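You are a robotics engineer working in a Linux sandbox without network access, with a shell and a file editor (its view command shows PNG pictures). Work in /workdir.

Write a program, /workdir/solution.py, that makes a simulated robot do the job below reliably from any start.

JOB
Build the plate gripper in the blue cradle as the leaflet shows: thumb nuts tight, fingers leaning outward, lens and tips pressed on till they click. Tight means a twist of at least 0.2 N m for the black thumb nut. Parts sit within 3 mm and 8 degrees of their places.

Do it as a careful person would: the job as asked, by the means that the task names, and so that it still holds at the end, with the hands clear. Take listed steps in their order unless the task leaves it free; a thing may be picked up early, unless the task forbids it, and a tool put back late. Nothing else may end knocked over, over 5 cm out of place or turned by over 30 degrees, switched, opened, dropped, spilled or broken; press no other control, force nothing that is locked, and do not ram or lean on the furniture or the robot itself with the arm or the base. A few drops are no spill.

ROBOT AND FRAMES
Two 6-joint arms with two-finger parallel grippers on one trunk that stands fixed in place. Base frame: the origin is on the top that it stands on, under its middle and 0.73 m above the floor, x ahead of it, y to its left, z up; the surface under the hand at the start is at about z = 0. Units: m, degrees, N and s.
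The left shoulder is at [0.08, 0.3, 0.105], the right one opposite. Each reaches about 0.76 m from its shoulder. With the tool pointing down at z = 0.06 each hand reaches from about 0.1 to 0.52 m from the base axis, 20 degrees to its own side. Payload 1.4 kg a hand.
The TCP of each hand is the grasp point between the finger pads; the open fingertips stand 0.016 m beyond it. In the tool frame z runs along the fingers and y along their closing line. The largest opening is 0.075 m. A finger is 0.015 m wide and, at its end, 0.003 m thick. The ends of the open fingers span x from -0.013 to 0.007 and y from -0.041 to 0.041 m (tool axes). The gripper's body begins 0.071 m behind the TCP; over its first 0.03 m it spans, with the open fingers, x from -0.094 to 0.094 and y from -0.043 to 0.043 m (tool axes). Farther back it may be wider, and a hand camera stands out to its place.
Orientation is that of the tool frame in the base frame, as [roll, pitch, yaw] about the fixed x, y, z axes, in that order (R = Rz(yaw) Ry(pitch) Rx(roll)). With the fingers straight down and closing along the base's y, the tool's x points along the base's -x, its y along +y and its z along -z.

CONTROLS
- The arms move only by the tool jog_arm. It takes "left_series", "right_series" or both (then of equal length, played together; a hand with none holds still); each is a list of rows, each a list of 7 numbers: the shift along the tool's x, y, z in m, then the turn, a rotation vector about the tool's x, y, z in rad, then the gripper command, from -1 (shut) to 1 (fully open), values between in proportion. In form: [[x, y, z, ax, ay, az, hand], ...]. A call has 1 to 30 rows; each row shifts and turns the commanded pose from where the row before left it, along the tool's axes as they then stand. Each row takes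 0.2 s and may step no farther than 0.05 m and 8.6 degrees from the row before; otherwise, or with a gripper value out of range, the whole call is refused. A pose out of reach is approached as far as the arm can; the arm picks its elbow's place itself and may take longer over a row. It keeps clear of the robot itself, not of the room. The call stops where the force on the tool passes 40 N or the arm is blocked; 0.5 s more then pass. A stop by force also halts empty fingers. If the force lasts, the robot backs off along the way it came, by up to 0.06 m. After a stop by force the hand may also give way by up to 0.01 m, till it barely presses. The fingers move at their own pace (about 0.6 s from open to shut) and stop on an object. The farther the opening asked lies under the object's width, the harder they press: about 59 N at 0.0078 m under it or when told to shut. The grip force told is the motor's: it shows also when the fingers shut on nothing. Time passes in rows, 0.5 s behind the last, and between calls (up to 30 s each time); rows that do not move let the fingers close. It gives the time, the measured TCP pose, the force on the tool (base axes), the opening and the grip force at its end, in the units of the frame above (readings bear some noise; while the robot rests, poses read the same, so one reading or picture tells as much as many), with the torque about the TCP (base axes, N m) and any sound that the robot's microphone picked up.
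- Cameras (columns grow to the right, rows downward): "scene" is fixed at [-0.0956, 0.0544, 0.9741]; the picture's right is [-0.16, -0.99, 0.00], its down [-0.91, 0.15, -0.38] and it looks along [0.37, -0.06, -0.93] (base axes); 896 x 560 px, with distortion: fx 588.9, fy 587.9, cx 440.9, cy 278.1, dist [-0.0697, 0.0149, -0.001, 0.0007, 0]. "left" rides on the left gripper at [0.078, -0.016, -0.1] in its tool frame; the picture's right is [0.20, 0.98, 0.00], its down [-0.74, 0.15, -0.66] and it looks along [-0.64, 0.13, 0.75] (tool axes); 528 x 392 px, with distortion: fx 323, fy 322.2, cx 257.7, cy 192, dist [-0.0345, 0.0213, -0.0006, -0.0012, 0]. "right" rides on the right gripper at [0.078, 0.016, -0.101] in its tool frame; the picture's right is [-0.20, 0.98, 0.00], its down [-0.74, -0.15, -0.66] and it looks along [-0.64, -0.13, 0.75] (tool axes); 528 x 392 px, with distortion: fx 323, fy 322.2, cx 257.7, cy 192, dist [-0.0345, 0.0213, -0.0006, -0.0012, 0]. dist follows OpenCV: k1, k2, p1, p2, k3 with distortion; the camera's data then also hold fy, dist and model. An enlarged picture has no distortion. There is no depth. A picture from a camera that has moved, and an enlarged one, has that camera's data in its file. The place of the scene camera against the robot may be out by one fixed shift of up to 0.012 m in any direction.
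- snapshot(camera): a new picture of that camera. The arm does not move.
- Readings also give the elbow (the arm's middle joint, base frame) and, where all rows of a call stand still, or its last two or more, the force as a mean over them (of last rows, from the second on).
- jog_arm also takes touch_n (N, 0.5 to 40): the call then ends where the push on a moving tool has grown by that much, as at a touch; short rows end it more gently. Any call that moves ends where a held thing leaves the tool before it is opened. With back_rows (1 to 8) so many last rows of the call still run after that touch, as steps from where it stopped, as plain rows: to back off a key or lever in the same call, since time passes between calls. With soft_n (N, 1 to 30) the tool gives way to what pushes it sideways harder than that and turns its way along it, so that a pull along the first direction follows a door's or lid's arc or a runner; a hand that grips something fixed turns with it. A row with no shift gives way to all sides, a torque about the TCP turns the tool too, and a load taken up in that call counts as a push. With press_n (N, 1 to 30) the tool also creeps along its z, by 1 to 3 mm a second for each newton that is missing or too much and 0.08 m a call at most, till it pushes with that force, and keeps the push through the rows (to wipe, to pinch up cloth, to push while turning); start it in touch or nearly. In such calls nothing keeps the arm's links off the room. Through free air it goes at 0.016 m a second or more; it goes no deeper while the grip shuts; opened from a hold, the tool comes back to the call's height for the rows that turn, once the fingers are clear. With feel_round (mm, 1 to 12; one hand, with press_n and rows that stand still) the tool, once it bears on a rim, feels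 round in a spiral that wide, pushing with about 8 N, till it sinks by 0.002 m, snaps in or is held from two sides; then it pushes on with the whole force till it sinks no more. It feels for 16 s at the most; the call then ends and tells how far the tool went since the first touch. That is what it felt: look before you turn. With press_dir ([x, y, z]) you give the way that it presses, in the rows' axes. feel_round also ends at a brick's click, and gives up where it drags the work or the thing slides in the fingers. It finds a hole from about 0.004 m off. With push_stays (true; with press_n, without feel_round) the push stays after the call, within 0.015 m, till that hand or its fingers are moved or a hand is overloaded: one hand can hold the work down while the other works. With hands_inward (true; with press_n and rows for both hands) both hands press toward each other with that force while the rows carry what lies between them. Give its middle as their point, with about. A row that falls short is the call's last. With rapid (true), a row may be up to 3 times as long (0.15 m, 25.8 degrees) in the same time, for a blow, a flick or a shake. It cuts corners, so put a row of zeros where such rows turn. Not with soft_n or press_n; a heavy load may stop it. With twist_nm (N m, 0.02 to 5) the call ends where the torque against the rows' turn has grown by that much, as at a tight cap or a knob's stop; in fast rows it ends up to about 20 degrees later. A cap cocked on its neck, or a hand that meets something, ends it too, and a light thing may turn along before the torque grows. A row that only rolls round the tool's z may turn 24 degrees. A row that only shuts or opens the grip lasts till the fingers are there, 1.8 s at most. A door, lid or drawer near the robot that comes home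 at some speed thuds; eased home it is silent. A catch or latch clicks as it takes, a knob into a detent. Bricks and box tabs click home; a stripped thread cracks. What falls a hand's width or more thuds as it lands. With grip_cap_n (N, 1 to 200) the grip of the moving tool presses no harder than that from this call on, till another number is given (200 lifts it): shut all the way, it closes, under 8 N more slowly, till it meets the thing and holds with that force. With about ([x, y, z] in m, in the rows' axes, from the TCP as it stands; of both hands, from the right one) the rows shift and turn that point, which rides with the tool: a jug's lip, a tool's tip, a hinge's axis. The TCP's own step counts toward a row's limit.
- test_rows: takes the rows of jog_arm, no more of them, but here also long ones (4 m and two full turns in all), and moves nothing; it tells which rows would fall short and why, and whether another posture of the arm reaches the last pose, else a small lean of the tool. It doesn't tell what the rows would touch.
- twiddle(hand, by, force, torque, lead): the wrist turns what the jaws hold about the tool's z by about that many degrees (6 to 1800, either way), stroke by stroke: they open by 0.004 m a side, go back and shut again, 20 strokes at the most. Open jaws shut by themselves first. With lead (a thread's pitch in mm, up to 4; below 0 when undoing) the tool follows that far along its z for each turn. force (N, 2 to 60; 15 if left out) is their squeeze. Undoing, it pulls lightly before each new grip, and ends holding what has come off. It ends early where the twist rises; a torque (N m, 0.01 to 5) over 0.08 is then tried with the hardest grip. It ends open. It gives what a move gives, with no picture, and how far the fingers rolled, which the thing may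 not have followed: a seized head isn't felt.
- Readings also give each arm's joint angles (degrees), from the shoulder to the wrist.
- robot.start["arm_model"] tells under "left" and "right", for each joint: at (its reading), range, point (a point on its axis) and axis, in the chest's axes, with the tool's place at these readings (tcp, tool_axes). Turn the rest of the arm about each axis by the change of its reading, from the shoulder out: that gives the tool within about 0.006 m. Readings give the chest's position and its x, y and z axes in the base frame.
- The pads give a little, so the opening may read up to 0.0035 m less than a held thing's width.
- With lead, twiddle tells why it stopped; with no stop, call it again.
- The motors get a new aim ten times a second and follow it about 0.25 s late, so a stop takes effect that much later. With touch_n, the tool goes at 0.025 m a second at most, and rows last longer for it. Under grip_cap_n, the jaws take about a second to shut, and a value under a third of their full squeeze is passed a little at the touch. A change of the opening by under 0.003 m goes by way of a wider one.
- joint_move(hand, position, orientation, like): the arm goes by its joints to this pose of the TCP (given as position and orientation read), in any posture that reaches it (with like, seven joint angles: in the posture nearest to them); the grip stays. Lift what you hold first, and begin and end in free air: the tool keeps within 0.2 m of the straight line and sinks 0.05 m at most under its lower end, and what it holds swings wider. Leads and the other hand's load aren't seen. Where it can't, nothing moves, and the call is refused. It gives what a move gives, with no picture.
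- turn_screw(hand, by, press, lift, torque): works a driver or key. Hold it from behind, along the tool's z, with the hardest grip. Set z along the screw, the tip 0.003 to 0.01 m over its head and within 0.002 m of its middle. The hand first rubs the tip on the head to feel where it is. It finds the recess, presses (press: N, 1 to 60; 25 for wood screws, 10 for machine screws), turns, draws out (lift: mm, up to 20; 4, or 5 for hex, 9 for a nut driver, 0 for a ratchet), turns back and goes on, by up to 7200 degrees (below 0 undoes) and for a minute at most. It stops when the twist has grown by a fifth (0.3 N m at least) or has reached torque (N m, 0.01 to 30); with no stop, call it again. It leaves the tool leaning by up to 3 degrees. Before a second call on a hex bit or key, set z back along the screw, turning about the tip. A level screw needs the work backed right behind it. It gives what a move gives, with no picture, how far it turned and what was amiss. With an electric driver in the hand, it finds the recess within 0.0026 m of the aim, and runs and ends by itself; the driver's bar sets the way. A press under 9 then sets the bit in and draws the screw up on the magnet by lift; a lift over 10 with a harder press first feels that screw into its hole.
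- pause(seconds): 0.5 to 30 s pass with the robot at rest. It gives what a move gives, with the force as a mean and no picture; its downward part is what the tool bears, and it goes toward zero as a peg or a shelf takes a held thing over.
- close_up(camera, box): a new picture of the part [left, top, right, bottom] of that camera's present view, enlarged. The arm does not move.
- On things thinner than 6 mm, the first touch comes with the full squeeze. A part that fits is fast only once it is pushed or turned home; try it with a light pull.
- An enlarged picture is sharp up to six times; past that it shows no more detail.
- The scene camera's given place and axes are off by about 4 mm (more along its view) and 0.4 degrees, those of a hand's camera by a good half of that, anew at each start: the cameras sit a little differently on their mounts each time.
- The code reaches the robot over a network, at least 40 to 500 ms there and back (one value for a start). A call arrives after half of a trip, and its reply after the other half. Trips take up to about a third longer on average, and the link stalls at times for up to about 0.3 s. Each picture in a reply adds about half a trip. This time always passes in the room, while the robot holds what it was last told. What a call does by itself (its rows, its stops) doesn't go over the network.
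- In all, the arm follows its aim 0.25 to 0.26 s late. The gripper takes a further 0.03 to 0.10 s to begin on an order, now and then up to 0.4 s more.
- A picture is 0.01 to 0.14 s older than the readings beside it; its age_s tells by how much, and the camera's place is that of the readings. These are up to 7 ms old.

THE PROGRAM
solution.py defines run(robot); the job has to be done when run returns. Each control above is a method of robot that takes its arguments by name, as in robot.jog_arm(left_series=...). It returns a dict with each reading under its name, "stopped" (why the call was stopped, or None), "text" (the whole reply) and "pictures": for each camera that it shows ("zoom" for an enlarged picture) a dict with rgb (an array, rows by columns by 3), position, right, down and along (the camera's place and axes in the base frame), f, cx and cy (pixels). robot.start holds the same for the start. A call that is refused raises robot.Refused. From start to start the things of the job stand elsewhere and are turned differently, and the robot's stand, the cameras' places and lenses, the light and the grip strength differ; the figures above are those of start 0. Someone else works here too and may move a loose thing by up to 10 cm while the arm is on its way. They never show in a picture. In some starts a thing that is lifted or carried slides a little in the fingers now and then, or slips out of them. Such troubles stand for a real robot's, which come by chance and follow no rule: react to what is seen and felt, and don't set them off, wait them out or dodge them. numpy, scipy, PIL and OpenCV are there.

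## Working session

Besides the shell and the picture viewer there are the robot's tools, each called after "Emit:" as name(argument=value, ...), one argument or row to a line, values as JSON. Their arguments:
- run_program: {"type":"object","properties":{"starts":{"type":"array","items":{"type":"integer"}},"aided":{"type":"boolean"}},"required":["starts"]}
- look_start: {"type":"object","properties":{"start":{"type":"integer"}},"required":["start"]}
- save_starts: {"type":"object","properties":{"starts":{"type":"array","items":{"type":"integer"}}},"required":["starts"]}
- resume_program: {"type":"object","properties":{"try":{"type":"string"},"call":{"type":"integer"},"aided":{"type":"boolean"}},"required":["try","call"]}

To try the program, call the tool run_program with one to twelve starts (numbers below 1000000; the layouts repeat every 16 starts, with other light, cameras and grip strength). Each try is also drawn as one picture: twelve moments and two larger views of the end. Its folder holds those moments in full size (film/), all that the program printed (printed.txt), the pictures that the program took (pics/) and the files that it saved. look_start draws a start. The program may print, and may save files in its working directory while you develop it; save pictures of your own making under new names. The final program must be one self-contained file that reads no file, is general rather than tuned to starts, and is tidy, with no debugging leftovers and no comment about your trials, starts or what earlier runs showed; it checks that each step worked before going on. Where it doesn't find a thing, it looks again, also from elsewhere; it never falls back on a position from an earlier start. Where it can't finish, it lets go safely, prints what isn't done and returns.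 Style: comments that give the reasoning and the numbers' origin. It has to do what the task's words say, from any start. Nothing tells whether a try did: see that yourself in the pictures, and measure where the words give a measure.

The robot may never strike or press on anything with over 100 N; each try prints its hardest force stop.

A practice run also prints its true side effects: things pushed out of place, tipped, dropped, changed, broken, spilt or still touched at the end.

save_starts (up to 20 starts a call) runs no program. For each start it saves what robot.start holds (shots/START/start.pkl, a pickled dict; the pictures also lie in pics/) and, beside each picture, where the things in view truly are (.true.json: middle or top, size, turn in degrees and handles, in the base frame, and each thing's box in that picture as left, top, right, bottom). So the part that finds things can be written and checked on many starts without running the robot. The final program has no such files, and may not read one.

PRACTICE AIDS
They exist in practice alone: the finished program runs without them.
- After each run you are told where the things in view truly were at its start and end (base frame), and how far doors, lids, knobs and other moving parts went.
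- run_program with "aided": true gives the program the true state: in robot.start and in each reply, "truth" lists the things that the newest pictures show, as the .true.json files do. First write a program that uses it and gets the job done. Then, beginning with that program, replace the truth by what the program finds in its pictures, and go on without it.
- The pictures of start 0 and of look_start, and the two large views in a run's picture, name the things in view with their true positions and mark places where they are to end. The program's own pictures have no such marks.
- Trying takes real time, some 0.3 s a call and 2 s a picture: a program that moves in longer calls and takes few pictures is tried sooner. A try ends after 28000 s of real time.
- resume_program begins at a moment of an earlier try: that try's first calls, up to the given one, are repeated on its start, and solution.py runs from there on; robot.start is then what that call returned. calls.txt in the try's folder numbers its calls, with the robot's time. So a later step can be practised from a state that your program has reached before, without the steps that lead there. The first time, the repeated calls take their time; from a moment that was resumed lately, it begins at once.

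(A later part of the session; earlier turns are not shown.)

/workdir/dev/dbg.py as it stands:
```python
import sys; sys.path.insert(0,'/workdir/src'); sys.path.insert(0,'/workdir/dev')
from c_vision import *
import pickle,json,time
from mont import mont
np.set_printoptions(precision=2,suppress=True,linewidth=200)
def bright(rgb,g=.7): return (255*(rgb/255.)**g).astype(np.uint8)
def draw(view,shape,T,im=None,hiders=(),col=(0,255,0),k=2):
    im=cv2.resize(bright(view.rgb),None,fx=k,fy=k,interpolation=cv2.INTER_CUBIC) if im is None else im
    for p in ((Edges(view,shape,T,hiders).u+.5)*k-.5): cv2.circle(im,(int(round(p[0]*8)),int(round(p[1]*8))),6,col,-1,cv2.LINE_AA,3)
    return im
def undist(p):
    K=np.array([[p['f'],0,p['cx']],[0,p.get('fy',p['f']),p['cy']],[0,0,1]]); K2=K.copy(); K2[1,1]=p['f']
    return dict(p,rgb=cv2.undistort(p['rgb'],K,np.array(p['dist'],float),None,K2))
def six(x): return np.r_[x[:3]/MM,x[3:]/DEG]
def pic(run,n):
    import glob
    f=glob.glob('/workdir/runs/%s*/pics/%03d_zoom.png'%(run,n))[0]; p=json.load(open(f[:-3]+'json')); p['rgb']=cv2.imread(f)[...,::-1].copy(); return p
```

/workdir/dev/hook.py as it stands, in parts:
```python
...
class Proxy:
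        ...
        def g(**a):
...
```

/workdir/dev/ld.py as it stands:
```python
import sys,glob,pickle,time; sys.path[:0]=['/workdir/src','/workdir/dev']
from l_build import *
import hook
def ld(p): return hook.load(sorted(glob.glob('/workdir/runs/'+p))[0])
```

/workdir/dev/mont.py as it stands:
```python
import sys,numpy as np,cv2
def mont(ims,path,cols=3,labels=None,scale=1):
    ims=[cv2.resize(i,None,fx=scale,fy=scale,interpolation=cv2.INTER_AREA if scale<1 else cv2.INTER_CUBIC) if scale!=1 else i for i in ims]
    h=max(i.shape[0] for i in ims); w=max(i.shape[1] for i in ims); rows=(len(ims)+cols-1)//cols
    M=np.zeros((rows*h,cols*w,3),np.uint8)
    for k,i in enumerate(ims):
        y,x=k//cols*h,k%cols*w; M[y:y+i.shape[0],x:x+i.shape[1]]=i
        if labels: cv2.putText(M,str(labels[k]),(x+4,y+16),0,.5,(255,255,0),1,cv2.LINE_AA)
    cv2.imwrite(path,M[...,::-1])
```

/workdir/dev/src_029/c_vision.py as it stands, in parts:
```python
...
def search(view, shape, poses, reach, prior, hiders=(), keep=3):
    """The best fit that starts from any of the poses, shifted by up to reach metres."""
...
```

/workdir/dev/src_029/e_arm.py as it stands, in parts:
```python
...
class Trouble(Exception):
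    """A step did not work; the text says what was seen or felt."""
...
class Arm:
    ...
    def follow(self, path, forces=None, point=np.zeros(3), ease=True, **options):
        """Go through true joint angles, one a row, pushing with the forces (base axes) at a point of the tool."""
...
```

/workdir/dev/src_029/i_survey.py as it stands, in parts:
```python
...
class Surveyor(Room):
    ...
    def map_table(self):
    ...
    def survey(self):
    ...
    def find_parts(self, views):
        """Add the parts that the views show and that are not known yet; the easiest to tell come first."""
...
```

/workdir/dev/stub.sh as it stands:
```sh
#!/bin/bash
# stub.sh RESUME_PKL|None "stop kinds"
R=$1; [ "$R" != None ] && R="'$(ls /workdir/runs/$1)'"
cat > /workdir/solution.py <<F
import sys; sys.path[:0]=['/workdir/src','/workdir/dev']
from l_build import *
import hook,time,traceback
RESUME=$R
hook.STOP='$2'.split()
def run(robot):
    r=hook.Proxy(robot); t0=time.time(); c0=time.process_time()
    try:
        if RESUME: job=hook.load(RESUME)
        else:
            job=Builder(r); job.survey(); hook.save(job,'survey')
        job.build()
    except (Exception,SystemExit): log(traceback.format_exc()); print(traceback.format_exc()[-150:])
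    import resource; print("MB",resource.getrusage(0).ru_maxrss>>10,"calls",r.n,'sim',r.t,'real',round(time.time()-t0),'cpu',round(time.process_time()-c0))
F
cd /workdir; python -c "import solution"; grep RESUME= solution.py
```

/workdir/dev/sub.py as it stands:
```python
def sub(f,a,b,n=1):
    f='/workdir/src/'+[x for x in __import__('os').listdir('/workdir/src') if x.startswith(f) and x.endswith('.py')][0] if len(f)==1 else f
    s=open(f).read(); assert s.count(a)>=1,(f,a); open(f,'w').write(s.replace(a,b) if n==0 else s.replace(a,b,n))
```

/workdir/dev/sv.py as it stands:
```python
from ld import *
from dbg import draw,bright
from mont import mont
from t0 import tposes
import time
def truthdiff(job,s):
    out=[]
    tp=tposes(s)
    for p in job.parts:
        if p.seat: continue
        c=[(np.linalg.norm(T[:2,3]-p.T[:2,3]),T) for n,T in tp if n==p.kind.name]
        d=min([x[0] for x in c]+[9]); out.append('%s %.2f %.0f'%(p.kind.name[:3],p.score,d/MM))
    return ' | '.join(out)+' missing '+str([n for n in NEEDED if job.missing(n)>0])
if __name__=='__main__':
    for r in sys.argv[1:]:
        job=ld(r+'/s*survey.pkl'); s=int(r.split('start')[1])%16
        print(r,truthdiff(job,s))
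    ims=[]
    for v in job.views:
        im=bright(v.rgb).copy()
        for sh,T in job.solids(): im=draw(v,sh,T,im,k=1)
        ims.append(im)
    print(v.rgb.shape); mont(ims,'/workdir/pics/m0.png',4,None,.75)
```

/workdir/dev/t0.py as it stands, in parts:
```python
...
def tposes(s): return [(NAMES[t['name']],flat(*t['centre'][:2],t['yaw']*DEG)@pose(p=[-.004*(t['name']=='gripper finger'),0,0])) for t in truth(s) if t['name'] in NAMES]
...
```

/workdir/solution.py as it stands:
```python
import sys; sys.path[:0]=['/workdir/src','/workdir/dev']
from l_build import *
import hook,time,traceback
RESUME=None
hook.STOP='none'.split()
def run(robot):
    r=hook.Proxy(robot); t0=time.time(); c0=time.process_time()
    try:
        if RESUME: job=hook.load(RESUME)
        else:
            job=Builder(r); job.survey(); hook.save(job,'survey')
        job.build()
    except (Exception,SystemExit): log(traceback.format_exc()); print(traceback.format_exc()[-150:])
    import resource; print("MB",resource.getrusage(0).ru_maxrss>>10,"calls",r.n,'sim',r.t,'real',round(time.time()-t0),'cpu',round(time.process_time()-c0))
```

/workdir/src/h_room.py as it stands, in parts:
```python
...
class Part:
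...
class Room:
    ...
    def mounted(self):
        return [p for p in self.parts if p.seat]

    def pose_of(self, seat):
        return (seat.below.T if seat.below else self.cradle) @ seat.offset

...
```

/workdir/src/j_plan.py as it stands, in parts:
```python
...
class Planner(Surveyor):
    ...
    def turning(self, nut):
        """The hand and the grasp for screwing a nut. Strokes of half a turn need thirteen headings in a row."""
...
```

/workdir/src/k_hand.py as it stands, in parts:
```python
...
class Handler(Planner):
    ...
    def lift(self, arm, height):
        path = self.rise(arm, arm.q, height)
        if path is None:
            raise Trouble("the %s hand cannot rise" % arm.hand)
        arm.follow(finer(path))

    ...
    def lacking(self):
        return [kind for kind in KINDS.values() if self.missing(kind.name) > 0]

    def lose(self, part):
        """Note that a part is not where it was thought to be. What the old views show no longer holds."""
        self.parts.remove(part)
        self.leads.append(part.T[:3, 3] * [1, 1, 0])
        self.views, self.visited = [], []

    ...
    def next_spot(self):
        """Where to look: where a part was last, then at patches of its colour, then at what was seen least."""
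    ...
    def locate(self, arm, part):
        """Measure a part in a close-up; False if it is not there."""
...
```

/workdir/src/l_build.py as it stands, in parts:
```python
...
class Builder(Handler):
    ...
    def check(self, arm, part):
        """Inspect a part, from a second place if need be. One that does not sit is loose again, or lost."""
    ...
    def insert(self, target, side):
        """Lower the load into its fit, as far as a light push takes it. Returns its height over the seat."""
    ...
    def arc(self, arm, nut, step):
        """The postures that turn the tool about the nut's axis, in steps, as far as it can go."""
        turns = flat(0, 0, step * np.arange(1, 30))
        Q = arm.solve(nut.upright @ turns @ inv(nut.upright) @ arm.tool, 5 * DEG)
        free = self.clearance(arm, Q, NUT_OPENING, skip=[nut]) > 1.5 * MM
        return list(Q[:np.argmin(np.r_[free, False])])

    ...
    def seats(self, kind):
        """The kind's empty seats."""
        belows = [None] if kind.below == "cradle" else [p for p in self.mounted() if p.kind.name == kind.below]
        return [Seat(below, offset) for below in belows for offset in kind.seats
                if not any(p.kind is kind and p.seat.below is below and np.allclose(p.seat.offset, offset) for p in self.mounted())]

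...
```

```bash
cd /workdir; python - <<'EOF'
import sys; sys.path.insert(0,'/workdir/dev')
from sub import sub
sub('l','''            if not self.locate(arm, nut):
                nut.slack = False
                break
''','''            if not self.locate(arm, nut):
                break
''')
sub('l','''            if not nut.slack:
                self.lift(arm, .03)
                return self.check(arm, nut)
            back = self.arc(arm, nut, 6.8 * DEG)
            if not back:
                break
            arm.follow(back)
        self.lift(arm, .03)
        try:  # it may have come off its stud
            self.check(arm, nut)
        finally:
            nut.slack = True
        raise Trouble("the thumb nut is not tight yet")
''','''            back = self.arc(arm, nut, 6.8 * DEG)
            if not nut.slack or not back:
                break
            arm.follow(back)
        self.lift(arm, .03)
        self.check(arm, nut)
        if nut.slack:
            raise Trouble("the thumb nut is not tight yet")
''')
EOF
cd dev; cat > /tmp/t.py <<'EOF'
import sys; sys.path.insert(0,'/workdir/dev')
from ld import *
job=ld('029_start2/s353*')
for n in [p for p in job.mounted() if p.kind.name=='nut']:
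    t=time.time(); a,g=job.turning(n); print(n.T[:3,3],a.hand,g.family,time.time()-t)
S=job.seats(KINDS['nut'])[0]; n=Part(KINDS['nut'],job.pose_of(S)); a,g=job.turning(n); print(n.T[:3,3],a.hand,g.family)
job=ld('029_start7/s062*'); print([k.name for k in job.lacking()]); t=time.time(); job.find_parts(job.views); print([k.name for k in job.lacking()],time.time()-t)
for i in range(6):
    s=job.next_spot(); job.visited.append(s); print(s,time.time()-t)
job.lose(job.parts[0])
for i in range(4):
    s=job.next_spot(); job.visited.append(s); print(s,time.time()-t)
EOF
python /tmp/t.py; python -c "
import sys; sys.path.insert(0,'/workdir/dev')
from t0 import tposes
for n,T in tposes(7): print(n,T[:2,3].round(2),end='; ')"
```

```text
[0.3  0.06 0.07] left (0, 8, 0) 1.0094120502471924
[ 0.3  -0.1   0.07] right (0, 8, 0)
['motor', 'housing', 'slider', 'cover', 'nut', 'lens', 'finger', 'tip']
['motor', 'housing', 'slider', 'cover', 'nut', 'lens', 'finger', 'tip'] 14.044971942901611
[0.21 0.23 0.02] 16.686773777008057
[-0.04  0.03  0.03] 19.217740058898926
[-0.04 -0.03  0.03] 21.71938419342041
[0.11 0.22 0.03] 24.206427812576294
[0.34 0.17 0.03] 26.58646273612976
[ 0.15 -0.27  0.  ] 29.2650203704834
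[ 0.14  0.23 -0.  ] 29.26700711250305
[0.18 0.32 0.  ] 29.33161449432373
[0.1  0.14 0.  ] 29.398247241973877
[0.26 0.28 0.  ] 29.46468186378479
motor [0.51 0.24]; housing [0.35 0.16]; cover [ 0.15 -0.07]; slider [ 0.46 -0.09]; finger [ 0.33 -0.27]; slider [0.21 0.22]; finger [ 0.41 -0.39]; lens [0.48 0.14]; nut [0.18 0.07]; nut [0.46 0.06]; tip [ 0.32 -0.33]; 
```

```bash
cd /workdir/dev; cat > /tmp/t.py <<'EOF'
import sys; sys.path.insert(0,'/workdir/dev')
from sv import *
import resource
for r in ['029_start7','029_start4','029_start1','029_start2','029_start5','029_start6']:
    job=ld(r+'/s*survey.pkl'); job.parts=[]; t=time.time(); job.map_table(); job.find_parts(job.views)
    print(r,truthdiff(job,int(r[9:])),round(time.time()-t),resource.getrusage(0).ru_maxrss>>10)
EOF
python /tmp/t.py
```

```text
029_start7 sli 0.57 0 | sli 0.59 5 | dis 0.51 9000 | len 0.57 5 | tip 0.61 2 | tip 0.48 428 | hou 0.61 3 | cov 0.72 1 | mot 0.55 5 | nut 0.61 1 | nut 0.62 3 | fin 0.58 3 | fin 0.44 4 missing [] 58 224
029_start4 sli 0.56 2 | sli 0.55 2 | tip 0.65 4 | tip 0.54 1 | cov 0.72 2 | hou 0.71 3 | mot 0.62 2 | nut 0.68 5 | nut 0.66 4 | fin 0.57 2 | fin 0.57 3 missing ['disc', 'lens'] 75 248
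029_start1 sli 0.58 2 | sli 0.67 4 | dis 0.55 0 | len 0.84 3 | tip 0.63 5 | tip 0.52 2 | cov 0.73 3 | hou 0.68 0 | mot 0.63 9000 | nut 0.67 4 | fin 0.56 5 | fin 0.46 2 missing ['nut'] 54 248
029_start2 sli 0.60 2 | sli 0.48 1 | dis 0.42 15 | len 0.68 5 | tip 0.65 3 | tip 0.51 3 | hou 0.77 3 | cov 0.61 10 | mot 0.59 1 | nut 0.62 2 | nut 0.63 6 | fin 0.58 3 | fin 0.43 1 missing [] 71 248
029_start5 sli 0.64 2 | sli 0.56 4 | dis 0.65 6 | len 0.82 1 | tip 0.60 2 | tip 0.55 2 | cov 0.73 6 | hou 0.63 3 | mot 0.66 3 | nut 0.72 5 | nut 0.65 2 | fin 0.54 2 missing ['finger'] 74 248
029_start6 sli 0.56 477 | sli 0.59 5 | dis 0.58 5 | len 0.68 9 | tip 0.53 2 | tip 0.51 3 | cov 0.73 13 | hou 0.76 1 | mot 0.68 4 | nut 0.70 6 | nut 0.71 7 | fin 0.56 2 | fin 0.43 4 missing [] 44 248
```

```bash
cd /workdir; dev/stub.sh None none
```

```text
RESUME=None
```

Emit:
run_program(
  starts=[2,3,4,6,7,8,9,10],
)

```text
start 2: the program ran to its end; ended at 1744 s after 731 calls; force stops 0; side effects: none; picture: runs/030_start2/film.png
truly, at the start (base frame, m): drive motor middle [0.35, 0.172, 0.025], turned -131.0 degrees; gripper housing middle [0.408, -0.06, 0.02], turned 98.0 degrees; crank disc middle [0.178, 0.299, 0.008], turned -153.0 degrees; gripper cover middle [0.171, -0.222, 0.014], turned -92.0 degrees; jaw slider middle [0.485, 0.218, 0.017], turned 148.0 degrees; gripper finger middle [0.306, -0.233, 0.032], turned 8.0 degrees; jaw slider middle [0.179, -0.065, 0.017], turned -59.0 degrees; gripper finger middle [0.404, -0.258, 0.032], turned 127.0 degrees; lamp lens middle [0.414, -0.333, 0.009], turned 53.0 degrees; black thumb nut middle [0.488, 0.083, 0.008], turned -117.0 degrees; finger tip middle [0.47, -0.214, 0.009], turned 108.0 degrees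; black thumb nut middle [0.181, 0.028, 0.008], turned -28.0 degrees; finger tip middle [0.232, -0.125, 0.009], turned 113.0 degrees; leaflet middle [0.634, -0.02, 0.133], turned -90.0 degrees
truly, at the end (base frame, m): drive motor middle [0.295, -0.02, 0.033], turned 90.0 degrees; gripper housing middle [0.295, -0.02, 0.062], turned 90.0 degrees; gripper cover middle [0.294, -0.02, 0.08], turned -90.0 degrees; jaw slider middle [0.294, -0.042, 0.076], turned -90.0 degrees; gripper finger middle [0.294, 0.017, 0.112], turned 90.0 degrees; jaw slider middle [0.294, 0.004, 0.076], turned 90.0 degrees; gripper finger middle [0.294, -0.055, 0.112], turned -91.0 degrees; lamp lens middle [0.294, -0.02, 0.095], turned 98.0 degrees; black thumb nut middle [0.295, -0.098, 0.081], turned -173.0 degrees; finger tip middle [0.294, -0.065, 0.142], turned 139.0 degrees; black thumb nut middle [0.295, 0.058, 0.081], turned -69.0 degrees; finger tip middle [0.294, 0.027, 0.142], turned 175.0 degrees; standard vial middle [0.285, -0.64, 0.033], turned -90.0 degrees; tool module middle [0.26, -0.721, 0.021], turned -84.0 degrees; solvent bottle middle [0.445, -0.64, 0.036], turned -90.0 degrees; heat module middle [0.455, -0.724, 0.021], turned -94.0 degrees
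Setback: the finger tip does not lie in the jaws as it should
MB 280 calls 731 sim 1743.4 real 2675 cpu 232

start 3: the program ran to its end; ended at 1346 s after 596 calls; force stops 0; side effects: none; picture: runs/030_start3/film.png
truly, at the start (base frame, m): drive motor middle [0.307, -0.054, 0.025], turned -4.0 degrees; gripper housing middle [0.439, -0.445, 0.02], turned -137.0 degrees; crank disc middle [0.266, -0.098, 0.008], turned 131.0 degrees; gripper cover middle [0.573, -0.534, 0.014], turned -119.0 degrees; jaw slider middle [0.651, -0.273, 0.017], turned -137.0 degrees; gripper finger middle [0.412, -0.283, 0.032], turned 162.0 degrees; jaw slider middle [0.288, -0.233, 0.017], turned 127.0 degrees; gripper finger middle [0.709, -0.367, 0.032], turned -59.0 degrees; lamp lens middle [0.381, -0.042, 0.009], turned 82.0 degrees; black thumb nut middle [0.125, -0.193, 0.008], turned 79.0 degrees; finger tip middle [0.545, -0.163, 0.009], turned 93.0 degrees; black thumb nut middle [0.513, -0.119, 0.008], turned 74.0 degrees; finger tip middle [0.573, -0.237, 0.009], turned 95.0 degrees; leaflet middle [0.674, -0.041, 0.133], turned -47.0 degrees
truly, at the end (base frame, m): drive motor middle [0.435, -0.229, 0.033], turned -45.0 degrees; gripper housing middle [0.435, -0.23, 0.062], turned 135.0 degrees; gripper cover middle [0.434, -0.23, 0.08], turned -45.0 degrees; jaw slider middle [0.418, -0.213, 0.076], turned 136.0 degrees; gripper finger middle [0.224, -0.061, 0.032], turned 0.0 degrees; jaw slider middle [0.451, -0.247, 0.076], turned -45.0 degrees; gripper finger middle [0.709, -0.367, 0.032], turned -59.0 degrees; lamp lens middle [0.434, -0.23, 0.095], turned 57.0 degrees; black thumb nut middle [0.38, -0.174, 0.081],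 turned 43.0 degrees; finger tip middle [0.545, -0.163, 0.009], turned 93.0 degrees; black thumb nut middle [0.49, -0.285, 0.081], turned 30.0 degrees; finger tip middle [0.573, -0.237, 0.009], turned 95.0 degrees; leaflet middle [0.674, -0.041, 0.133], turned -47.0 degrees
Setback: the thumb nut is not tight yet
Setback: neither hand can bring the finger to its place
Setback: neither hand can bring the finger to its place
Setback: neither hand can bring the finger to its place
Setback: neither hand can bring the finger to its place
Setback: neither hand can bring the finger to its place
Setback: neither hand can bring the finger to its place
Setback: neither hand can bring the finger to its place
Setback: neither hand can bring the finger to its place
Setback: neither hand can bring the finger to its place
Setback: neither hand can bring the finger to its place
Setback: neither hand can bring the finger to its place
Setback: neither hand can bring the finger to its place
le "/workdir/src/l_build.py", line 325, in build
    raise Trouble("too many goes at the %s" % kind.title)
e_arm.Trouble: too many goes at the finger

MB 257 calls 596 sim 1345.7 real 2131 cpu 179

start 4: the program ran to its end; ended at 185 s after 70 calls; force stops 0; side effects: none; picture: runs/030_start4/film.png
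truly, at the start (base frame, m): drive motor middle [0.213, 0.162, 0.025], turned -176.0 degrees; gripper housing middle [0.184, 0.077, 0.02], turned -167.0 degrees; crank disc middle [0.141, 0.289, 0.008], turned -113.0 degrees; gripper cover middle [0.264, -0.307, 0.014], turned 147.0 degrees; jaw slider middle [0.358, -0.061, 0.017], turned 152.0 degrees; gripper finger middle [0.274, -0.125, 0.032], turned 43.0 degrees; jaw slider middle [0.333, 0.099, 0.017], turned -115.0 degrees; gripper finger middle [0.104, -0.159, 0.032], turned 176.0 degrees; black thumb nut middle [0.282, 0.183, 0.008], turned 17.0 degrees; finger tip middle [0.414, -0.347, 0.009], turned 68.0 degrees; black thumb nut middle [-0.004, 0.167, 0.008], turned -159.0 degrees; finger tip middle [0.023, -0.121, 0.009], turned -161.0 degrees; leaflet middle [0.525, -0.06, 0.133], turned -92.0 degrees; solvent bottle middle [0.345, -0.69, 0.036], turned -90.0 degrees; level probe middle [0.305, -0.69, 0.03], turned -90.0 degrees; teach pin middle [0.265, -0.69, 0.03], turned -90.0 degrees
truly, at the end (base frame, m): drive motor middle [0.213, 0.162, 0.025], turned -176.0 degrees; gripper housing middle [0.184, 0.077, 0.02], turned -167.0 degrees; crank disc middle [0.141, 0.289, 0.008], turned -113.0 degrees; gripper cover middle [0.264, -0.307, 0.014], turned 147.0 degrees; jaw slider middle [0.333, 0.099, 0.017], turned -115.0 degrees; gripper finger middle [0.104, -0.159, 0.032], turned 176.0 degrees; lamp lens middle [0.13, -0.221, 0.009], turned 135.0 degrees; black thumb nut middle [0.282, 0.183, 0.008], turned 17.0 degrees; finger tip middle [0.414, -0.347, 0.009], turned 68.0 degrees; black thumb nut middle [-0.004, 0.167, 0.008], turned -159.0 degrees; finger tip middle [0.023, -0.121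, 0.009], turned -161.0 degrees; leaflet middle [0.525, -0.06, 0.133], turned -92.0 degrees; standard vial middle [0.185, -0.69, 0.033], turned -90.0 degrees; standard vial middle [0.225, -0.69, 0.033], turned -90.0 degrees; teach pin middle [0.265, -0.69, 0.03], turned -90.0 degrees; level probe middle [0.305, -0.69, 0.03], turned -90.0 degrees
 "/workdir/src/h_room.py", line 199, in route
    raise Trouble("no free way for the %s arm" % arm.hand)
e_arm.Trouble: no free way for the right arm

MB 295 calls 70 sim 183.2 real 466 cpu 111

start 6: the program ran to its end; ended at 1476 s after 673 calls; force stops 0; side effects: none; picture: runs/030_start6/film.png
truly, at the start (base frame, m): drive motor middle [0.491, 0.243, 0.025], turned 58.0 degrees; gripper housing middle [0.256, 0.177, 0.02], turned -16.0 degrees; crank disc middle [0.414, 0.189, 0.008], turned -44.0 degrees; gripper cover middle [0.245, -0.207, 0.014], turned -18.0 degrees; jaw slider middle [0.44, -0.369, 0.017], turned -74.0 degrees; gripper finger middle [0.252, -0.331, 0.032], turned 88.0 degrees; gripper finger middle [0.593, -0.292, 0.032], turned 32.0 degrees; lamp lens middle [0.5, 0.077, 0.009], turned 111.0 degrees; black thumb nut middle [0.37, 0.084, 0.008], turned 26.0 degrees; finger tip middle [0.397, -0.169, 0.009], turned -177.0 degrees; black thumb nut middle [0.396, 0.038, 0.008], turned -88.0 degrees; finger tip middle [0.498, -0.222, 0.009], turned -17.0 degrees; level probe middle [0.405, -0.64, 0.03], turned -90.0 degrees; leaflet middle [0.634, -0.02, 0.133], turned -90.0 degrees; teach pin middle [0.365, -0.64, 0.03], turned -90.0 degrees; solvent bottle middle [0.445, -0.64, 0.036], turned -90.0 degrees
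truly, at the end (base frame, m): drive motor middle [0.295, -0.02, 0.033], turned -90.0 degrees; gripper housing middle [0.295, -0.02, 0.062], turned -90.0 degrees; crank disc middle [0.295, -0.019, 0.058], turned -90.0 degrees; gripper cover middle [0.294, -0.019, 0.08], turned 90.0 degrees; jaw slider middle [0.294, -0.043, 0.076], turned -91.0 degrees; gripper finger middle [0.294, 0.017, 0.112], turned 90.0 degrees; jaw slider middle [0.294, 0.004, 0.076], turned 90.0 degrees; gripper finger middle [0.294, -0.057, 0.112], turned -91.0 degrees; lamp lens middle [0.294, -0.019, 0.095], turned 81.0 degrees; black thumb nut middle [0.295, 0.058, 0.081], turned -17.0 degrees; finger tip middle [0.294, 0.027, 0.142], turned -131.0 degrees; black thumb nut middle [0.295, -0.098, 0.081], turned -130.0 degrees; finger tip middle [0.294, -0.067, 0.142], turned 74.0 degrees; standard vial middle [0.285, -0.64, 0.033], turned -90.0 degrees; standard vial middle [0.325, -0.64, 0.033], turned -90.0 degrees; teach pin middle [0.365, -0.64, 0.03], turned -90.0 degrees
MB 309 calls 673 sim 1476.4 real 2428 cpu 217

start 7: the program ran to its end; ended at 1587 s after 682 calls; force stops 0; side effects: none; picture: runs/030_start7/film.png
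truly, at the start (base frame, m): drive motor middle [0.508, 0.236, 0.025], turned 105.0 degrees; gripper housing middle [0.351, 0.157, 0.02], turned -4.0 degrees; gripper cover middle [0.153, -0.067, 0.014], turned 79.0 degrees; jaw slider middle [0.463, -0.089, 0.017], turned 53.0 degrees; gripper finger middle [0.334, -0.269, 0.032], turned -74.0 degrees; jaw slider middle [0.212, 0.224, 0.017], turned 166.0 degrees; gripper finger middle [0.405, -0.387, 0.032], turned 112.0 degrees; lamp lens middle [0.483, 0.145, 0.009], turned 3.0 degrees; black thumb nut middle [0.185, 0.066, 0.008], turned -31.0 degrees; black thumb nut middle [0.458, 0.063, 0.008], turned -11.0 degrees; finger tip middle [0.318, -0.329, 0.009], turned -95.0 degrees; level probe middle [0.405, -0.64, 0.03], turned -90.0 degrees; teach pin middle [0.365, -0.64, 0.03], turned -90.0 degrees; leaflet middle [0.634, -0.02, 0.133], turned -90.0 degrees; solvent bottle middle [0.445, -0.64, 0.036], turned -90.0 degrees; standard vial middle [0.325, -0.64, 0.033], turned -90.0 degrees
truly, at the end (base frame, m): drive motor middle [0.295, -0.02, 0.033], turned 90.0 degrees; gripper housing middle [0.295, -0.02, 0.062], turned -90.0 degrees; gripper cover middle [0.294, -0.02, 0.08], turned 90.0 degrees; jaw slider middle [0.294, -0.042, 0.076], turned -89.0 degrees; gripper finger middle [0.295, 0.017, 0.112], turned 90.0 degrees; jaw slider middle [0.295, 0.004, 0.076], turned 90.0 degrees; gripper finger middle [0.294, -0.055, 0.112], turned -89.0 degrees; lamp lens middle [0.294, -0.02, 0.095], turned -5.0 degrees; black thumb nut middle [0.295, -0.098, 0.081], turned -100.0 degrees; finger tip middle [0.295, 0.027, 0.142], turned 148.0 degrees; black thumb nut middle [0.295, 0.058, 0.081],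 turned -55.0 degrees; finger tip middle [0.294, -0.065, 0.142], turned -44.0 degrees; standard vial middle [0.285, -0.64, 0.033], turned -90.0 degrees; standard vial middle [0.325, -0.64, 0.033], turned -90.0 degrees; teach pin middle [0.365, -0.64, 0.03], turned -90.0 degrees; level probe middle [0.405, -0.64, 0.03], turned -90.0 degrees
Setback: no free way for the right arm
Setback: no free way for the right arm
MB 294 calls 682 sim 1586.9 real 2432 cpu 233

start 8: the program ran to its end; ended at 1493 s after 675 calls; force stops 0; side effects: none; picture: runs/030_start8/film.png
truly, at the start (base frame, m): drive motor middle [0.184, 0.113, 0.025], turned 161.0 degrees; gripper housing middle [0.263, 0.011, 0.02], turned 47.0 degrees; crank disc middle [0.33, -0.264, 0.008], turned -165.0 degrees; gripper cover middle [0.338, -0.433, 0.014], turned -166.0 degrees; jaw slider middle [0.623, -0.432, 0.017], turned 56.0 degrees; gripper finger middle [0.498, -0.141, 0.032], turned -10.0 degrees; jaw slider middle [0.542, -0.257, 0.017], turned -132.0 degrees; gripper finger middle [0.507, -0.392, 0.032], turned 161.0 degrees; lamp lens middle [0.368, 0.091, 0.009], turned -21.0 degrees; black thumb nut middle [0.405, -0.034, 0.008], turned -36.0 degrees; finger tip middle [0.454, 0.024, 0.009], turned -71.0 degrees; black thumb nut middle [0.234, -0.143, 0.008], turned -3.0 degrees; finger tip middle [0.508, -0.006, 0.009], turned 171.0 degrees; leaflet middle [0.604, 0.08, 0.133], turned -45.0 degrees
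truly, at the end (base frame, m): drive motor middle [0.364, -0.159, 0.033], turned -45.0 degrees; gripper housing middle [0.365, -0.159, 0.062], turned -45.0 degrees; gripper cover middle [0.364, -0.159, 0.08], turned -45.0 degrees; jaw slider middle [0.348, -0.142, 0.076], turned 135.0 degrees; gripper finger middle [0.389, -0.185, 0.112], turned -46.0 degrees; jaw slider middle [0.38, -0.175, 0.076], turned -45.0 degrees; gripper finger middle [0.339, -0.133, 0.112], turned 135.0 degrees; lamp lens middle [0.364, -0.159, 0.095], turned 66.0 degrees; black thumb nut middle [0.42, -0.214, 0.081], turned -98.0 degrees; finger tip middle [0.332, -0.126, 0.142], turned -72.0 degrees; black thumb nut middle [0.309, -0.104, 0.081], turned -93.0 degrees; finger tip middle [0.396, -0.192, 0.142], turned 159.0 degrees
MB 269 calls 675 sim 1493.1 real 2347 cpu 201

start 9: the program ran to its end; ended at 1458 s after 697 calls; force stops 0; side effects: none; picture: runs/030_start9/film.png
truly, at the start (base frame, m): drive motor middle [0.4, 0.142, 0.025], turned -19.0 degrees; gripper housing middle [0.248, 0.123, 0.02], turned -149.0 degrees; crank disc middle [0.453, 0.216, 0.008], turned -108.0 degrees; gripper cover middle [0.135, -0.088, 0.014], turned -71.0 degrees; jaw slider middle [0.394, -0.076, 0.017], turned 96.0 degrees; gripper finger middle [0.385, -0.398, 0.032], turned -135.0 degrees; jaw slider middle [0.408, -0.153, 0.017], turned 127.0 degrees; gripper finger middle [0.478, -0.118, 0.032], turned 41.0 degrees; lamp lens middle [0.358, -0.217, 0.009], turned -63.0 degrees; black thumb nut middle [0.232, 0.273, 0.008], turned -142.0 degrees; black thumb nut middle [0.283, 0.334, 0.008], turned -56.0 degrees; finger tip middle [0.37, -0.311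, 0.009], turned 46.0 degrees; level probe middle [0.405, -0.64, 0.03], turned -90.0 degrees; teach pin middle [0.365, -0.64, 0.03], turned -90.0 degrees; leaflet middle [0.634, -0.02, 0.133], turned -90.0 degrees; solvent bottle middle [0.445, -0.64, 0.036], turned -90.0 degrees
truly, at the end (base frame, m): drive motor middle [0.295, -0.02, 0.033], turned -90.0 degrees; gripper housing middle [0.295, -0.02, 0.062], turned 90.0 degrees; crank disc middle [0.294, -0.019, 0.058], turned -90.0 degrees; gripper cover middle [0.294, -0.02, 0.08], turned -90.0 degrees; jaw slider middle [0.294, -0.042, 0.076], turned -90.0 degrees; gripper finger middle [0.294, -0.055, 0.112], turned -90.0 degrees; jaw slider middle [0.294, 0.004, 0.076], turned 90.0 degrees; gripper finger middle [0.294, 0.017, 0.112], turned 90.0 degrees; lamp lens middle [0.294, -0.02, 0.095], turned -38.0 degrees; black thumb nut middle [0.295, -0.098, 0.081], turned 54.0 degrees; finger tip middle [0.294, 0.027, 0.142], turned -148.0 degrees; black thumb nut middle [0.295, 0.058, 0.081], turned -139.0 degrees; finger tip middle [0.294, -0.065, 0.142], turned 95.0 degrees; standard vial middle [0.285, -0.64, 0.033], turned -90.0 degrees; standard vial middle [0.325, -0.64, 0.033], turned -90.0 degrees; teach pin middle [0.365, -0.64, 0.03], turned -90.0 degrees
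Setback: the jaw slider does not go into its place
MB 296 calls 697 sim 1458.1 real 2404 cpu 217

start 10: the program ran to its end; ended at 1486 s after 692 calls; force stops 0; side effects: none; picture: runs/030_start10/film.png
truly, at the start (base frame, m): gripper housing middle [0.236, 0.046, 0.02], turned -168.0 degrees; crank disc middle [0.462, 0.105, 0.008], turned 98.0 degrees; gripper cover middle [0.231, -0.336, 0.014], turned -6.0 degrees; jaw slider middle [0.433, -0.052, 0.017], turned 16.0 degrees; gripper finger middle [0.241, -0.247, 0.032], turned 170.0 degrees; gripper finger middle [0.438, -0.299, 0.032], turned -156.0 degrees; lamp lens middle [0.496, -0.241, 0.009], turned 166.0 degrees; black thumb nut middle [0.392, 0.12, 0.008], turned -107.0 degrees; finger tip middle [0.501, -0.291, 0.009], turned -171.0 degrees; black thumb nut middle [0.43, -0.147, 0.008], turned 62.0 degrees; finger tip middle [0.362, -0.288, 0.009], turned 85.0 degrees; leaflet middle [0.634, -0.12, 0.133], turned -90.0 degrees
truly, at the end (base frame, m): drive motor middle [0.295, -0.12, 0.033], turned -90.0 degrees; gripper housing middle [0.295, -0.12, 0.062], turned -90.0 degrees; crank disc middle [0.295, -0.119, 0.058], turned 90.0 degrees; gripper cover middle [0.294, -0.12, 0.08], turned 90.0 degrees; jaw slider middle [0.294, -0.142, 0.076], turned -90.0 degrees; gripper finger middle [0.294, -0.083, 0.112], turned 90.0 degrees; jaw slider middle [0.294, -0.096, 0.076], turned 90.0 degrees; gripper finger middle [0.294, -0.156, 0.112], turned -90.0 degrees; lamp lens middle [0.294, -0.12, 0.095], turned 146.0 degrees; black thumb nut middle [0.295, -0.198, 0.081], turned -167.0 degrees; finger tip middle [0.294, -0.166, 0.142], turned -64.0 degrees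; black thumb nut middle [0.295, -0.042, 0.081], turned 58.0 degrees; finger tip middle [0.294, -0.073, 0.142], turned 131.0 degrees; standard vial middle [0.285, -0.74, 0.033], turned -90.0 degrees; standard vial middle [0.325, -0.74, 0.033], turned -90.0 degrees; teach pin middle [0.365, -0.74, 0.03], turned -90.0 degrees
Setback: the thumb nut is not tight yet
MB 275 calls 692 sim 1486.4 real 2478 cpu 230
```

```bash
cd /workdir; cat > dev/ev.py <<'EOF'
import sys,re,glob
for f in sorted(glob.glob('/workdir/runs/%s*/log.txt'%sys.argv[1]),key=lambda f:int(re.search(r'start(\d+)',f).group(1))):
    print('==',f.split('/')[3]); kind=''; last=None
    for l in open(f):
        l=l.strip(); w=l.split()
        if len(w)<3: continue
        if w[2]=='plan':
            kind=w[3]
            if 'False' in l or float(w[-3])>1.5: print(l[:100])
        elif w[2]=='load':
            v=[float(x) for x in re.search(r'\[(.*?)\]',l).group(1).split()]
            if max(map(abs,v[:3]))>1.5 or max(map(abs,v[3:]))>2: print(kind,l)
        elif w[2]=='locate':
            v=[float(x) for x in re.search(r'\[(.*?)\]',l).group(1).split()]
            if max(map(abs,v[:2]))>12 or float(w[-1])<.42: print(l)
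        elif re.search(r'TROUB|STOPPED|HEARD|gone|hunt|recover|Error|RIM|NEWK|found',l) and 'torque grew' not in l and 'HEARD snap' not in l and w[2:]!=last: print(l[:130])
        last=w[2:]
EOF
python dev/ev.py 030
```

```text
== 030_start2
63 162 hunt ['finger'] [ 0.37 -0.26  0.03]
102 276 RIM motor 11.72
603 1449 NEWKEYS {'heard': 'snap'}
662 1588 locate tip [ 0.15 -2.31  1.67  0.01  0.19  0.  ] 0.36
668 1599 TROUBLE the finger tip does not lie in the jaws as it should
== 030_start3
60 152 hunt ['cover', 'finger', 'tip'] [ 0.72 -0.37  0.01]
63 187 hunt ['cover', 'tip'] [ 0.52 -0.37  0.01]
66 196 hunt ['tip'] [ 0.57 -0.24  0.01]
171 407 plan slider right (0, 40, 180) True 3.65 30.00 23.00
206 470 RIM slider 7.36
223 498 plan cover right (0, 32, 75) True 2.14 36.00 29.00
408 909 TROUBLE the thumb nut is not tight yet
572 1290 NEWKEYS {'heard': 'snap'}
579 1298 plan finger right (2, 8, 135) False 2.18 21.90 14.90
596 1346 TROUBLE neither hand can bring the finger to its place
== 030_start4
61 133 hunt ['disc', 'lens'] [ 0.2  -0.09  0.  ]
64 167 hunt ['disc', 'lens'] [0.19 0.07 0.  ]
67 175 hunt ['disc', 'lens'] [ 0.16 -0.27  0.  ]
70 183 hunt ['disc'] [-0.07 -0.21  0.  ]
File "/workdir/src/k_hand.py", line 129, in hunt
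== 030_start6
motor 76 202 load [-0.2  -0.75 -2.27 -1.31  0.4   0.04] 0.64 0.69
514 1142 NEWKEYS {'heard': 'snap'}
550 1210 plan finger right (0, 32, 0) False 2.07 38.00 31.00
finger 562 1253 load [ 1.98 -0.19 -1.38  0.16 -0.18  0.71] 0.69 0.61
finger 579 1298 load [-0.23  1.4   0.45  2.51  0.64 -0.46] 0.69 0.67
== 030_start7
114 284 plan disc right (0, 40, 30) False 3.35 46.00 39.00
133 345 TROUBLE no free way for the right arm
134 354 plan disc right (0, 8, 75) True 1.80 46.00 39.00
134 354 TROUBLE no free way for the right arm
134 354 plan disc left (0, 32, 90) True 1.86 46.00 39.00
538 1294 NEWKEYS {'heard': 'snap'}
== 030_start8
130 316 RIM housing 1.52
206 459 plan slider right (1, 32, 270) True 2.17 28.00 21.00
209 468 plan slider right (1, 32, 270) True 2.25 28.00 21.00
550 1252 NEWKEYS {'heard': 'snap'}
== 030_start9
127 289 gone disc [ 0.45  0.22 -0.  ] 0.00 0.00
204 435 RIM slider 7.99
214 448 RIM slider 7.45
225 462 RIM slider 8.29
235 475 RIM slider 7.60
236 477 TROUBLE the jaw slider does not go into its place
nut 318 637 load [ 2.16 -2.78 -2.3  -1.   -0.59  0.31] 0.61 0.61
572 1222 NEWKEYS {'heard': 'snap'}
== 030_start10
63 138 hunt ['finger'] [ 0.48 -0.32  0.03]
66 172 hunt ['finger'] [ 0.48 -0.16  0.03]
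69 180 hunt ['finger'] [ 0.58 -0.32  0.03]
72 188 hunt ['finger'] [ 0.48 -0.11  0.03]
486 1092 TROUBLE the thumb nut is not tight yet
535 1186 NEWKEYS {'heard': 'snap'}
542 1193 plan finger right (2, 8, 255) False 2.09 21.90 14.90
```

```bash
cd /workdir; f(){ awk -v a=$2 -v b=$3 '$1>=a && $1<=b' runs/030_start$1/log.txt | grep -v trim | cut -c1-140; }; f 9 196 237 | grep -v load; echo; f 9 237 280 | grep -E "plan|lower|dipped|sided|pushed|coned|below"; echo; f 3 400 416; echo; f 10 480 492
```

```text
198 425   assembly [ 1.45 -0.6  -0.3  -0.41  0.05 -0.64] 0.58
198 425   below [-0.32 -0.2   0.27  0.39  0.06  0.22] 0.66
198 425   off [-1.54 -0.48 -1.24 -1.02  0.63  0.51]
201 430   assembly [ 1.56 -0.68 -0.23 -0.4   0.08 -0.59] 0.61
201 430   below [-0.21 -0.14  0.19  0.37 -0.03  0.18] 0.63
201 430   off [-0.04  0.23 -0.04 -0.78 -0.   -0.69]
202 432   dipped [ 1.83  0.48  7.97 -0.99 -3.91 -0.61] [-0.2  0.3  0.1] False
203 434   dipped [ 1.92  0.6   8.05 -0.97 -3.93 -0.65] [-1.6  0.1  1.9] False
204 435   dipped [ 2.    0.74  7.99 -0.96 -3.94 -0.71] [-0.5 -0.7  1.9] False
204 435 RIM slider 7.99
208 438   assembly [ 0.57 -0.69  0.33 -0.38  0.23 -0.36] 0.60
208 438   below [-0.16 -0.23  0.2   0.42 -0.04  0.15] 0.69
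208 438   off [-0.61 -0.45  1.47 -0.43  0.32  0.4 ]
211 443   assembly [ 0.59 -0.23  0.18 -0.36  0.25 -0.4 ] 0.62
211 443   below [-0.08 -0.45  0.08  0.46  0.01  0.22] 0.72
211 443   off [-0.44 -0.48 -1.46 -0.79  0.44 -0.45]
212 445   dipped [-1.64 -0.18  7.45 -0.79  4.43 -0.47] [ 0.1 -0.5 -0.2] False
213 446   dipped [-1.58 -0.12  7.44 -0.78  4.42 -0.46] [-1.3 -1.6 -0.3] False
214 448   dipped [-1.53 -0.05  7.45 -0.78  4.42 -0.47] [-1.6 -2.3 -0.3] False
214 448 RIM slider 7.45
218 451   assembly [ 0.42  0.2   0.06 -0.42  0.1  -0.52] 0.58
218 451   below [-0.28 -0.21  0.23  0.39  0.05  0.22] 0.64
218 451   off [-1.14 -0.49 -0.89 -0.94  0.58  0.07]
222 457   assembly [ 0.58 -0.   -0.03 -0.42  0.09 -0.44] 0.60
222 457   below [-0.2  -0.18  0.18  0.4  -0.03  0.22] 0.65
222 457   off [-0.06  0.45 -0.23 -0.88  0.3  -0.12]
223 459   dipped [ 1.56  0.43  8.29 -1.04 -3.63 -0.17] [-2.  -1.6  0.6] False
224 461   dipped [ 1.58  0.47  8.4  -1.02 -3.64 -0.19] [-0.7 -0.9  2.6] False
225 462   dipped [ 1.63  0.52  8.29 -1.02 -3.64 -0.18] [-0.4 -0.2  4.5] False
225 462 RIM slider 8.29
229 466   assembly [ 0.93 -0.62 -0.02 -0.46  0.21 -0.44] 0.60
229 466   below [-0.17 -0.25  0.21  0.43 -0.05  0.15] 0.68
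229 466   off [-1.03 -0.99  0.71 -0.54  0.56  0.31]
232 470   assembly [ 1.16 -0.75  0.02 -0.44  0.2  -0.39] 0.61
232 470   below [-0.15 -0.11  0.21  0.48 -0.1   0.16] 0.68
232 470   off [ 0.14  0.31  0.79 -0.23  0.27  0.12]
233 472   dipped [-1.32  0.22  7.3  -0.62  4.59  0.12] [0.1 0.8 1. ] False
234 474   dipped [-1.25  0.31  7.42 -0.59  4.56  0.11] [-1.2 -2.2  1.1] False
235 475   dipped [-1.17  0.72  7.6  -0.56  4.63  0.15] [-0.8 -0.8  1.3] False
235 475 RIM slider 7.60
236 477 TROUBLE the jaw slider does not go into its place

240 487   lowering 24.00 20.15 [-0.4  0.3 -1.2]
241 488   lowering 20.00 20.26 [-0.4 -0.6 -0.8]
242 490   lowering 16.00 14.46 [-1.3 -2.3 -1.2]
243 491   lowering 12.00 10.35 [-1.1 -1.6 -0.8]
244 493   lowering 8.00 8.00 [-0.4  0.2 -0.6]
245 494   lowering 4.00 4.51 [0.9 0.4 0.5]
246 496   lowering 0.00 4.71 [-0.3  0.7  1.9]
248 500 plan slider left (0, 8, 180) True 0.08 30.00 23.00
261 530   below [-0.02 -0.15  0.08 -0.05 -0.09 -0.06] 0.69
267 539   below [-0.13 -0.11 -0.02  0.11  0.17 -0.08] 0.74
268 541   dipped [ 1.51  0.15  6.28  1.33 -3.28  0.  ] [ 0.1 -0.8  1.5] False
270 544   sided [-1.57 -0.9   1.26  0.23 -3.65 -0.33] [ 2.1 -0.3  1.9] False
272 550   pushed [-1.09 -0.51 -0.01 -0.17  0.46  0.61] [-0.45  0.23  1.18] False
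276 553 plan cover right (0, 8, 150) True 0.03 36.00 29.00

403 898 gripped 24.00 25.00 53.00
404 906   stroke 183.06 72.40 0.08 24.00
408 909   inspect assembly [-0.4   1.27  0.01 -0.3   0.19  0.02] 0.51
408 909   inspect [ 0.18 -0.15 -0.23  0.43 -0.29 -1.04] 0.58 [ 0.31 -0.22 -0.37  0.67 -0.74 -0.4 ] 0.61
408 909 TROUBLE the thumb nut is not tight yet
408 909 turning right (0, 16, 0)
410 918 locate nut [ 1.09  1.19 -0.02 -0.05  0.3  -0.  ] 0.58
414 926 gripped 24.20 25.00 53.00
415 930 NEWKEYS {'stopped in row 15 (right hand)': 'the torque grew by the amount asked; the commanded pose is now the measured one'}
415 930 STOPPED stopped in row 15 (right hand): the torque grew by the amount asked; the commanded pose is now the measured on
416 931    twist 0.26 25.72

481 1081 gripped 24.20 25.00 60.30
482 1088   stroke 196.31 72.40 0.05 24.20
486 1092   inspect assembly [-0.98 -0.53  0.44 -0.1   0.5   0.85] 0.52
486 1092   inspect [ 0.06 -0.18 -0.12 -0.1  -0.14 -0.46] 0.58 [ 0.09 -0.6  -0.53 -0.52 -0.45 -0.12] 0.60
486 1092 TROUBLE the thumb nut is not tight yet
486 1092 turning right (0, 8, 0)
488 1098 locate nut [ 1.45 -0.24 -0.15 -0.06  0.4  -0.  ] 0.53
491 1104 gripped 23.70 25.00 60.40
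492 1107   stroke 59.85 72.40 0.07 23.70
```

```bash
cd /workdir; cat dev/ov.py | head -20; ls runs/030_start9/ov | awk -F_ '$1>=195 && $1<=240' | tr '\n' ' '
```

```text
import sys,glob,cv2,os
from mont import mont
run=glob.glob('/workdir/runs/%s*'%sys.argv[1])[0]; sel=sys.argv[2].split(',')
fs=sorted(glob.glob(run+'/ov/*.jpg')); b=os.path.basename
def ok(f):
    n=int(b(f)[:3]); return any((int(s.split('-')[0])<=n<=int(s.split('-')[-1])) if s[0].isdigit() else s in b(f) for s in sel)
fs=[f for f in fs if ok(f)]; k=len(fs); cols=int(sys.argv[3]) if len(sys.argv)>3 else 2 if k<=4 else 3 if k<=9 else 4
mont([cv2.imread(f)[...,::-1] for f in fs],'/workdir/pics/m0.png',cols,[b(f) for f in fs],scale=min(1,2/cols))
198_align.jpg 201_align.jpg 208_align.jpg 211_align.jpg 218_align.jpg 222_align.jpg 229_align.jpg 232_align.jpg 
```

```bash
cd /workdir; f(){ awk -v a=$2 -v b=$3 '$1>=a && $1<=b' runs/030_start$1/log.txt | grep -v trim | cut -c1-140; }; f 9 150 198 | grep -vE "assembly|below|off"; f 9 236 262 | grep -E "load|locate|hand|grasp|gripped"; cd dev; python ov.py 030_start9 190-211
```

```text
151 339 locate slider [ 0.25 -0.17  0.06 -0.3  -0.3   0.13] 0.78
151 339 plan slider right (0, 0, 180) True 0.32 30.00 23.00
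154 344 locate slider [ 0.21 -0.    0.32 -0.1  -0.18  0.28] 0.78
161 358 at grasp [-0.99 -0.72 -0.58 -0.02  0.09 -0.01] [-1.4 -1.  -0.3]
162 359 gripped 14.90 16.00 60.40
163 359 in hand [-0.07 -1.03 -0.12  0.19  0.59 -0.15] 0.77
167 371 load [ 0.05 -0.14  0.   -0.17  0.01 -0.1 ] 0.70 0.77
171 376 load [-0.12 -0.02  0.02 -0.02  0.22  0.09] 0.73 0.77
175 381 load [-0.02  0.03 -0.07 -0.03  0.07  0.05] 0.74 0.77
176 383   dipped [ 1.37 -0.45  6.6  -1.02 -3.42  0.85] [-0.7  0.6  1.5] False
177 385   pressed [ 0.31 -0.19 -0.67 -0.02  0.3  -0.34] [5.19 1.52 4.1 ] False
178 386   sided [ 0.34  0.04  2.46  0.06 -3.84 -0.32] [0.7 0.1 0.6] False
179 391   pressed [-0.25  0.87  1.14  0.25  0.32  0.45] [-2.4 -1.1  1.8] False
180 392   pushed [0.44 1.07 1.5  0.33 0.16 0.52] [-0.37 -0.73  0.92] False
181 396   pressed [ 0.83  1.79  2.13  0.06 -0.34  0.55] [-3.  -2.7  4.8] False
182 397   pushed [ 0.3   0.28  0.6  -0.06 -0.24  0.57] [-0.6 -1.7  0.2] False
186 400   inspect [-0.05  0.11  0.04  0.24  0.08  1.01] 0.74 [-0.07  0.07  0.13  0.26  0.13  1.04] 0.74
186 400 plan slider right (1, 8, 270) True 0.23 28.00 21.00
189 408 locate slider [-0.12  0.13  0.03 -0.04 -0.07  0.17] 0.74
192 416 at grasp [-0.52  0.36  0.45  0.1  -0.14  0.06] [-1.3 -0.4 -0.8]
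193 417 gripped 12.80 14.00 59.90
194 417 in hand [-0.14 -0.03 -0.04 -0.24  0.31 -0.15] 0.73
198 425 load [-0.04 -0.04  0.04 -0.05 -0.07  0.04] 0.73 0.73
238 480 load [ 0.07 -0.16 -0.12 -0.21  0.01 -0.13] 0.70 0.73
254 519 locate slider [ 0.06 -0.15  0.2   0.04  0.15  0.01] 0.74
256 524 at grasp [-0.33  0.26 -0.33  0.29  0.52  0.17] [ 0.6 -1.4 -0.4]
257 525 gripped 14.90 16.00 59.90
258 525 in hand [-0.5   0.75 -0.7  -0.09  0.49 -0.52] 0.67
261 530 load [-0.1  -0.   -0.14  0.16  0.24  0.09] 0.64 0.67
```

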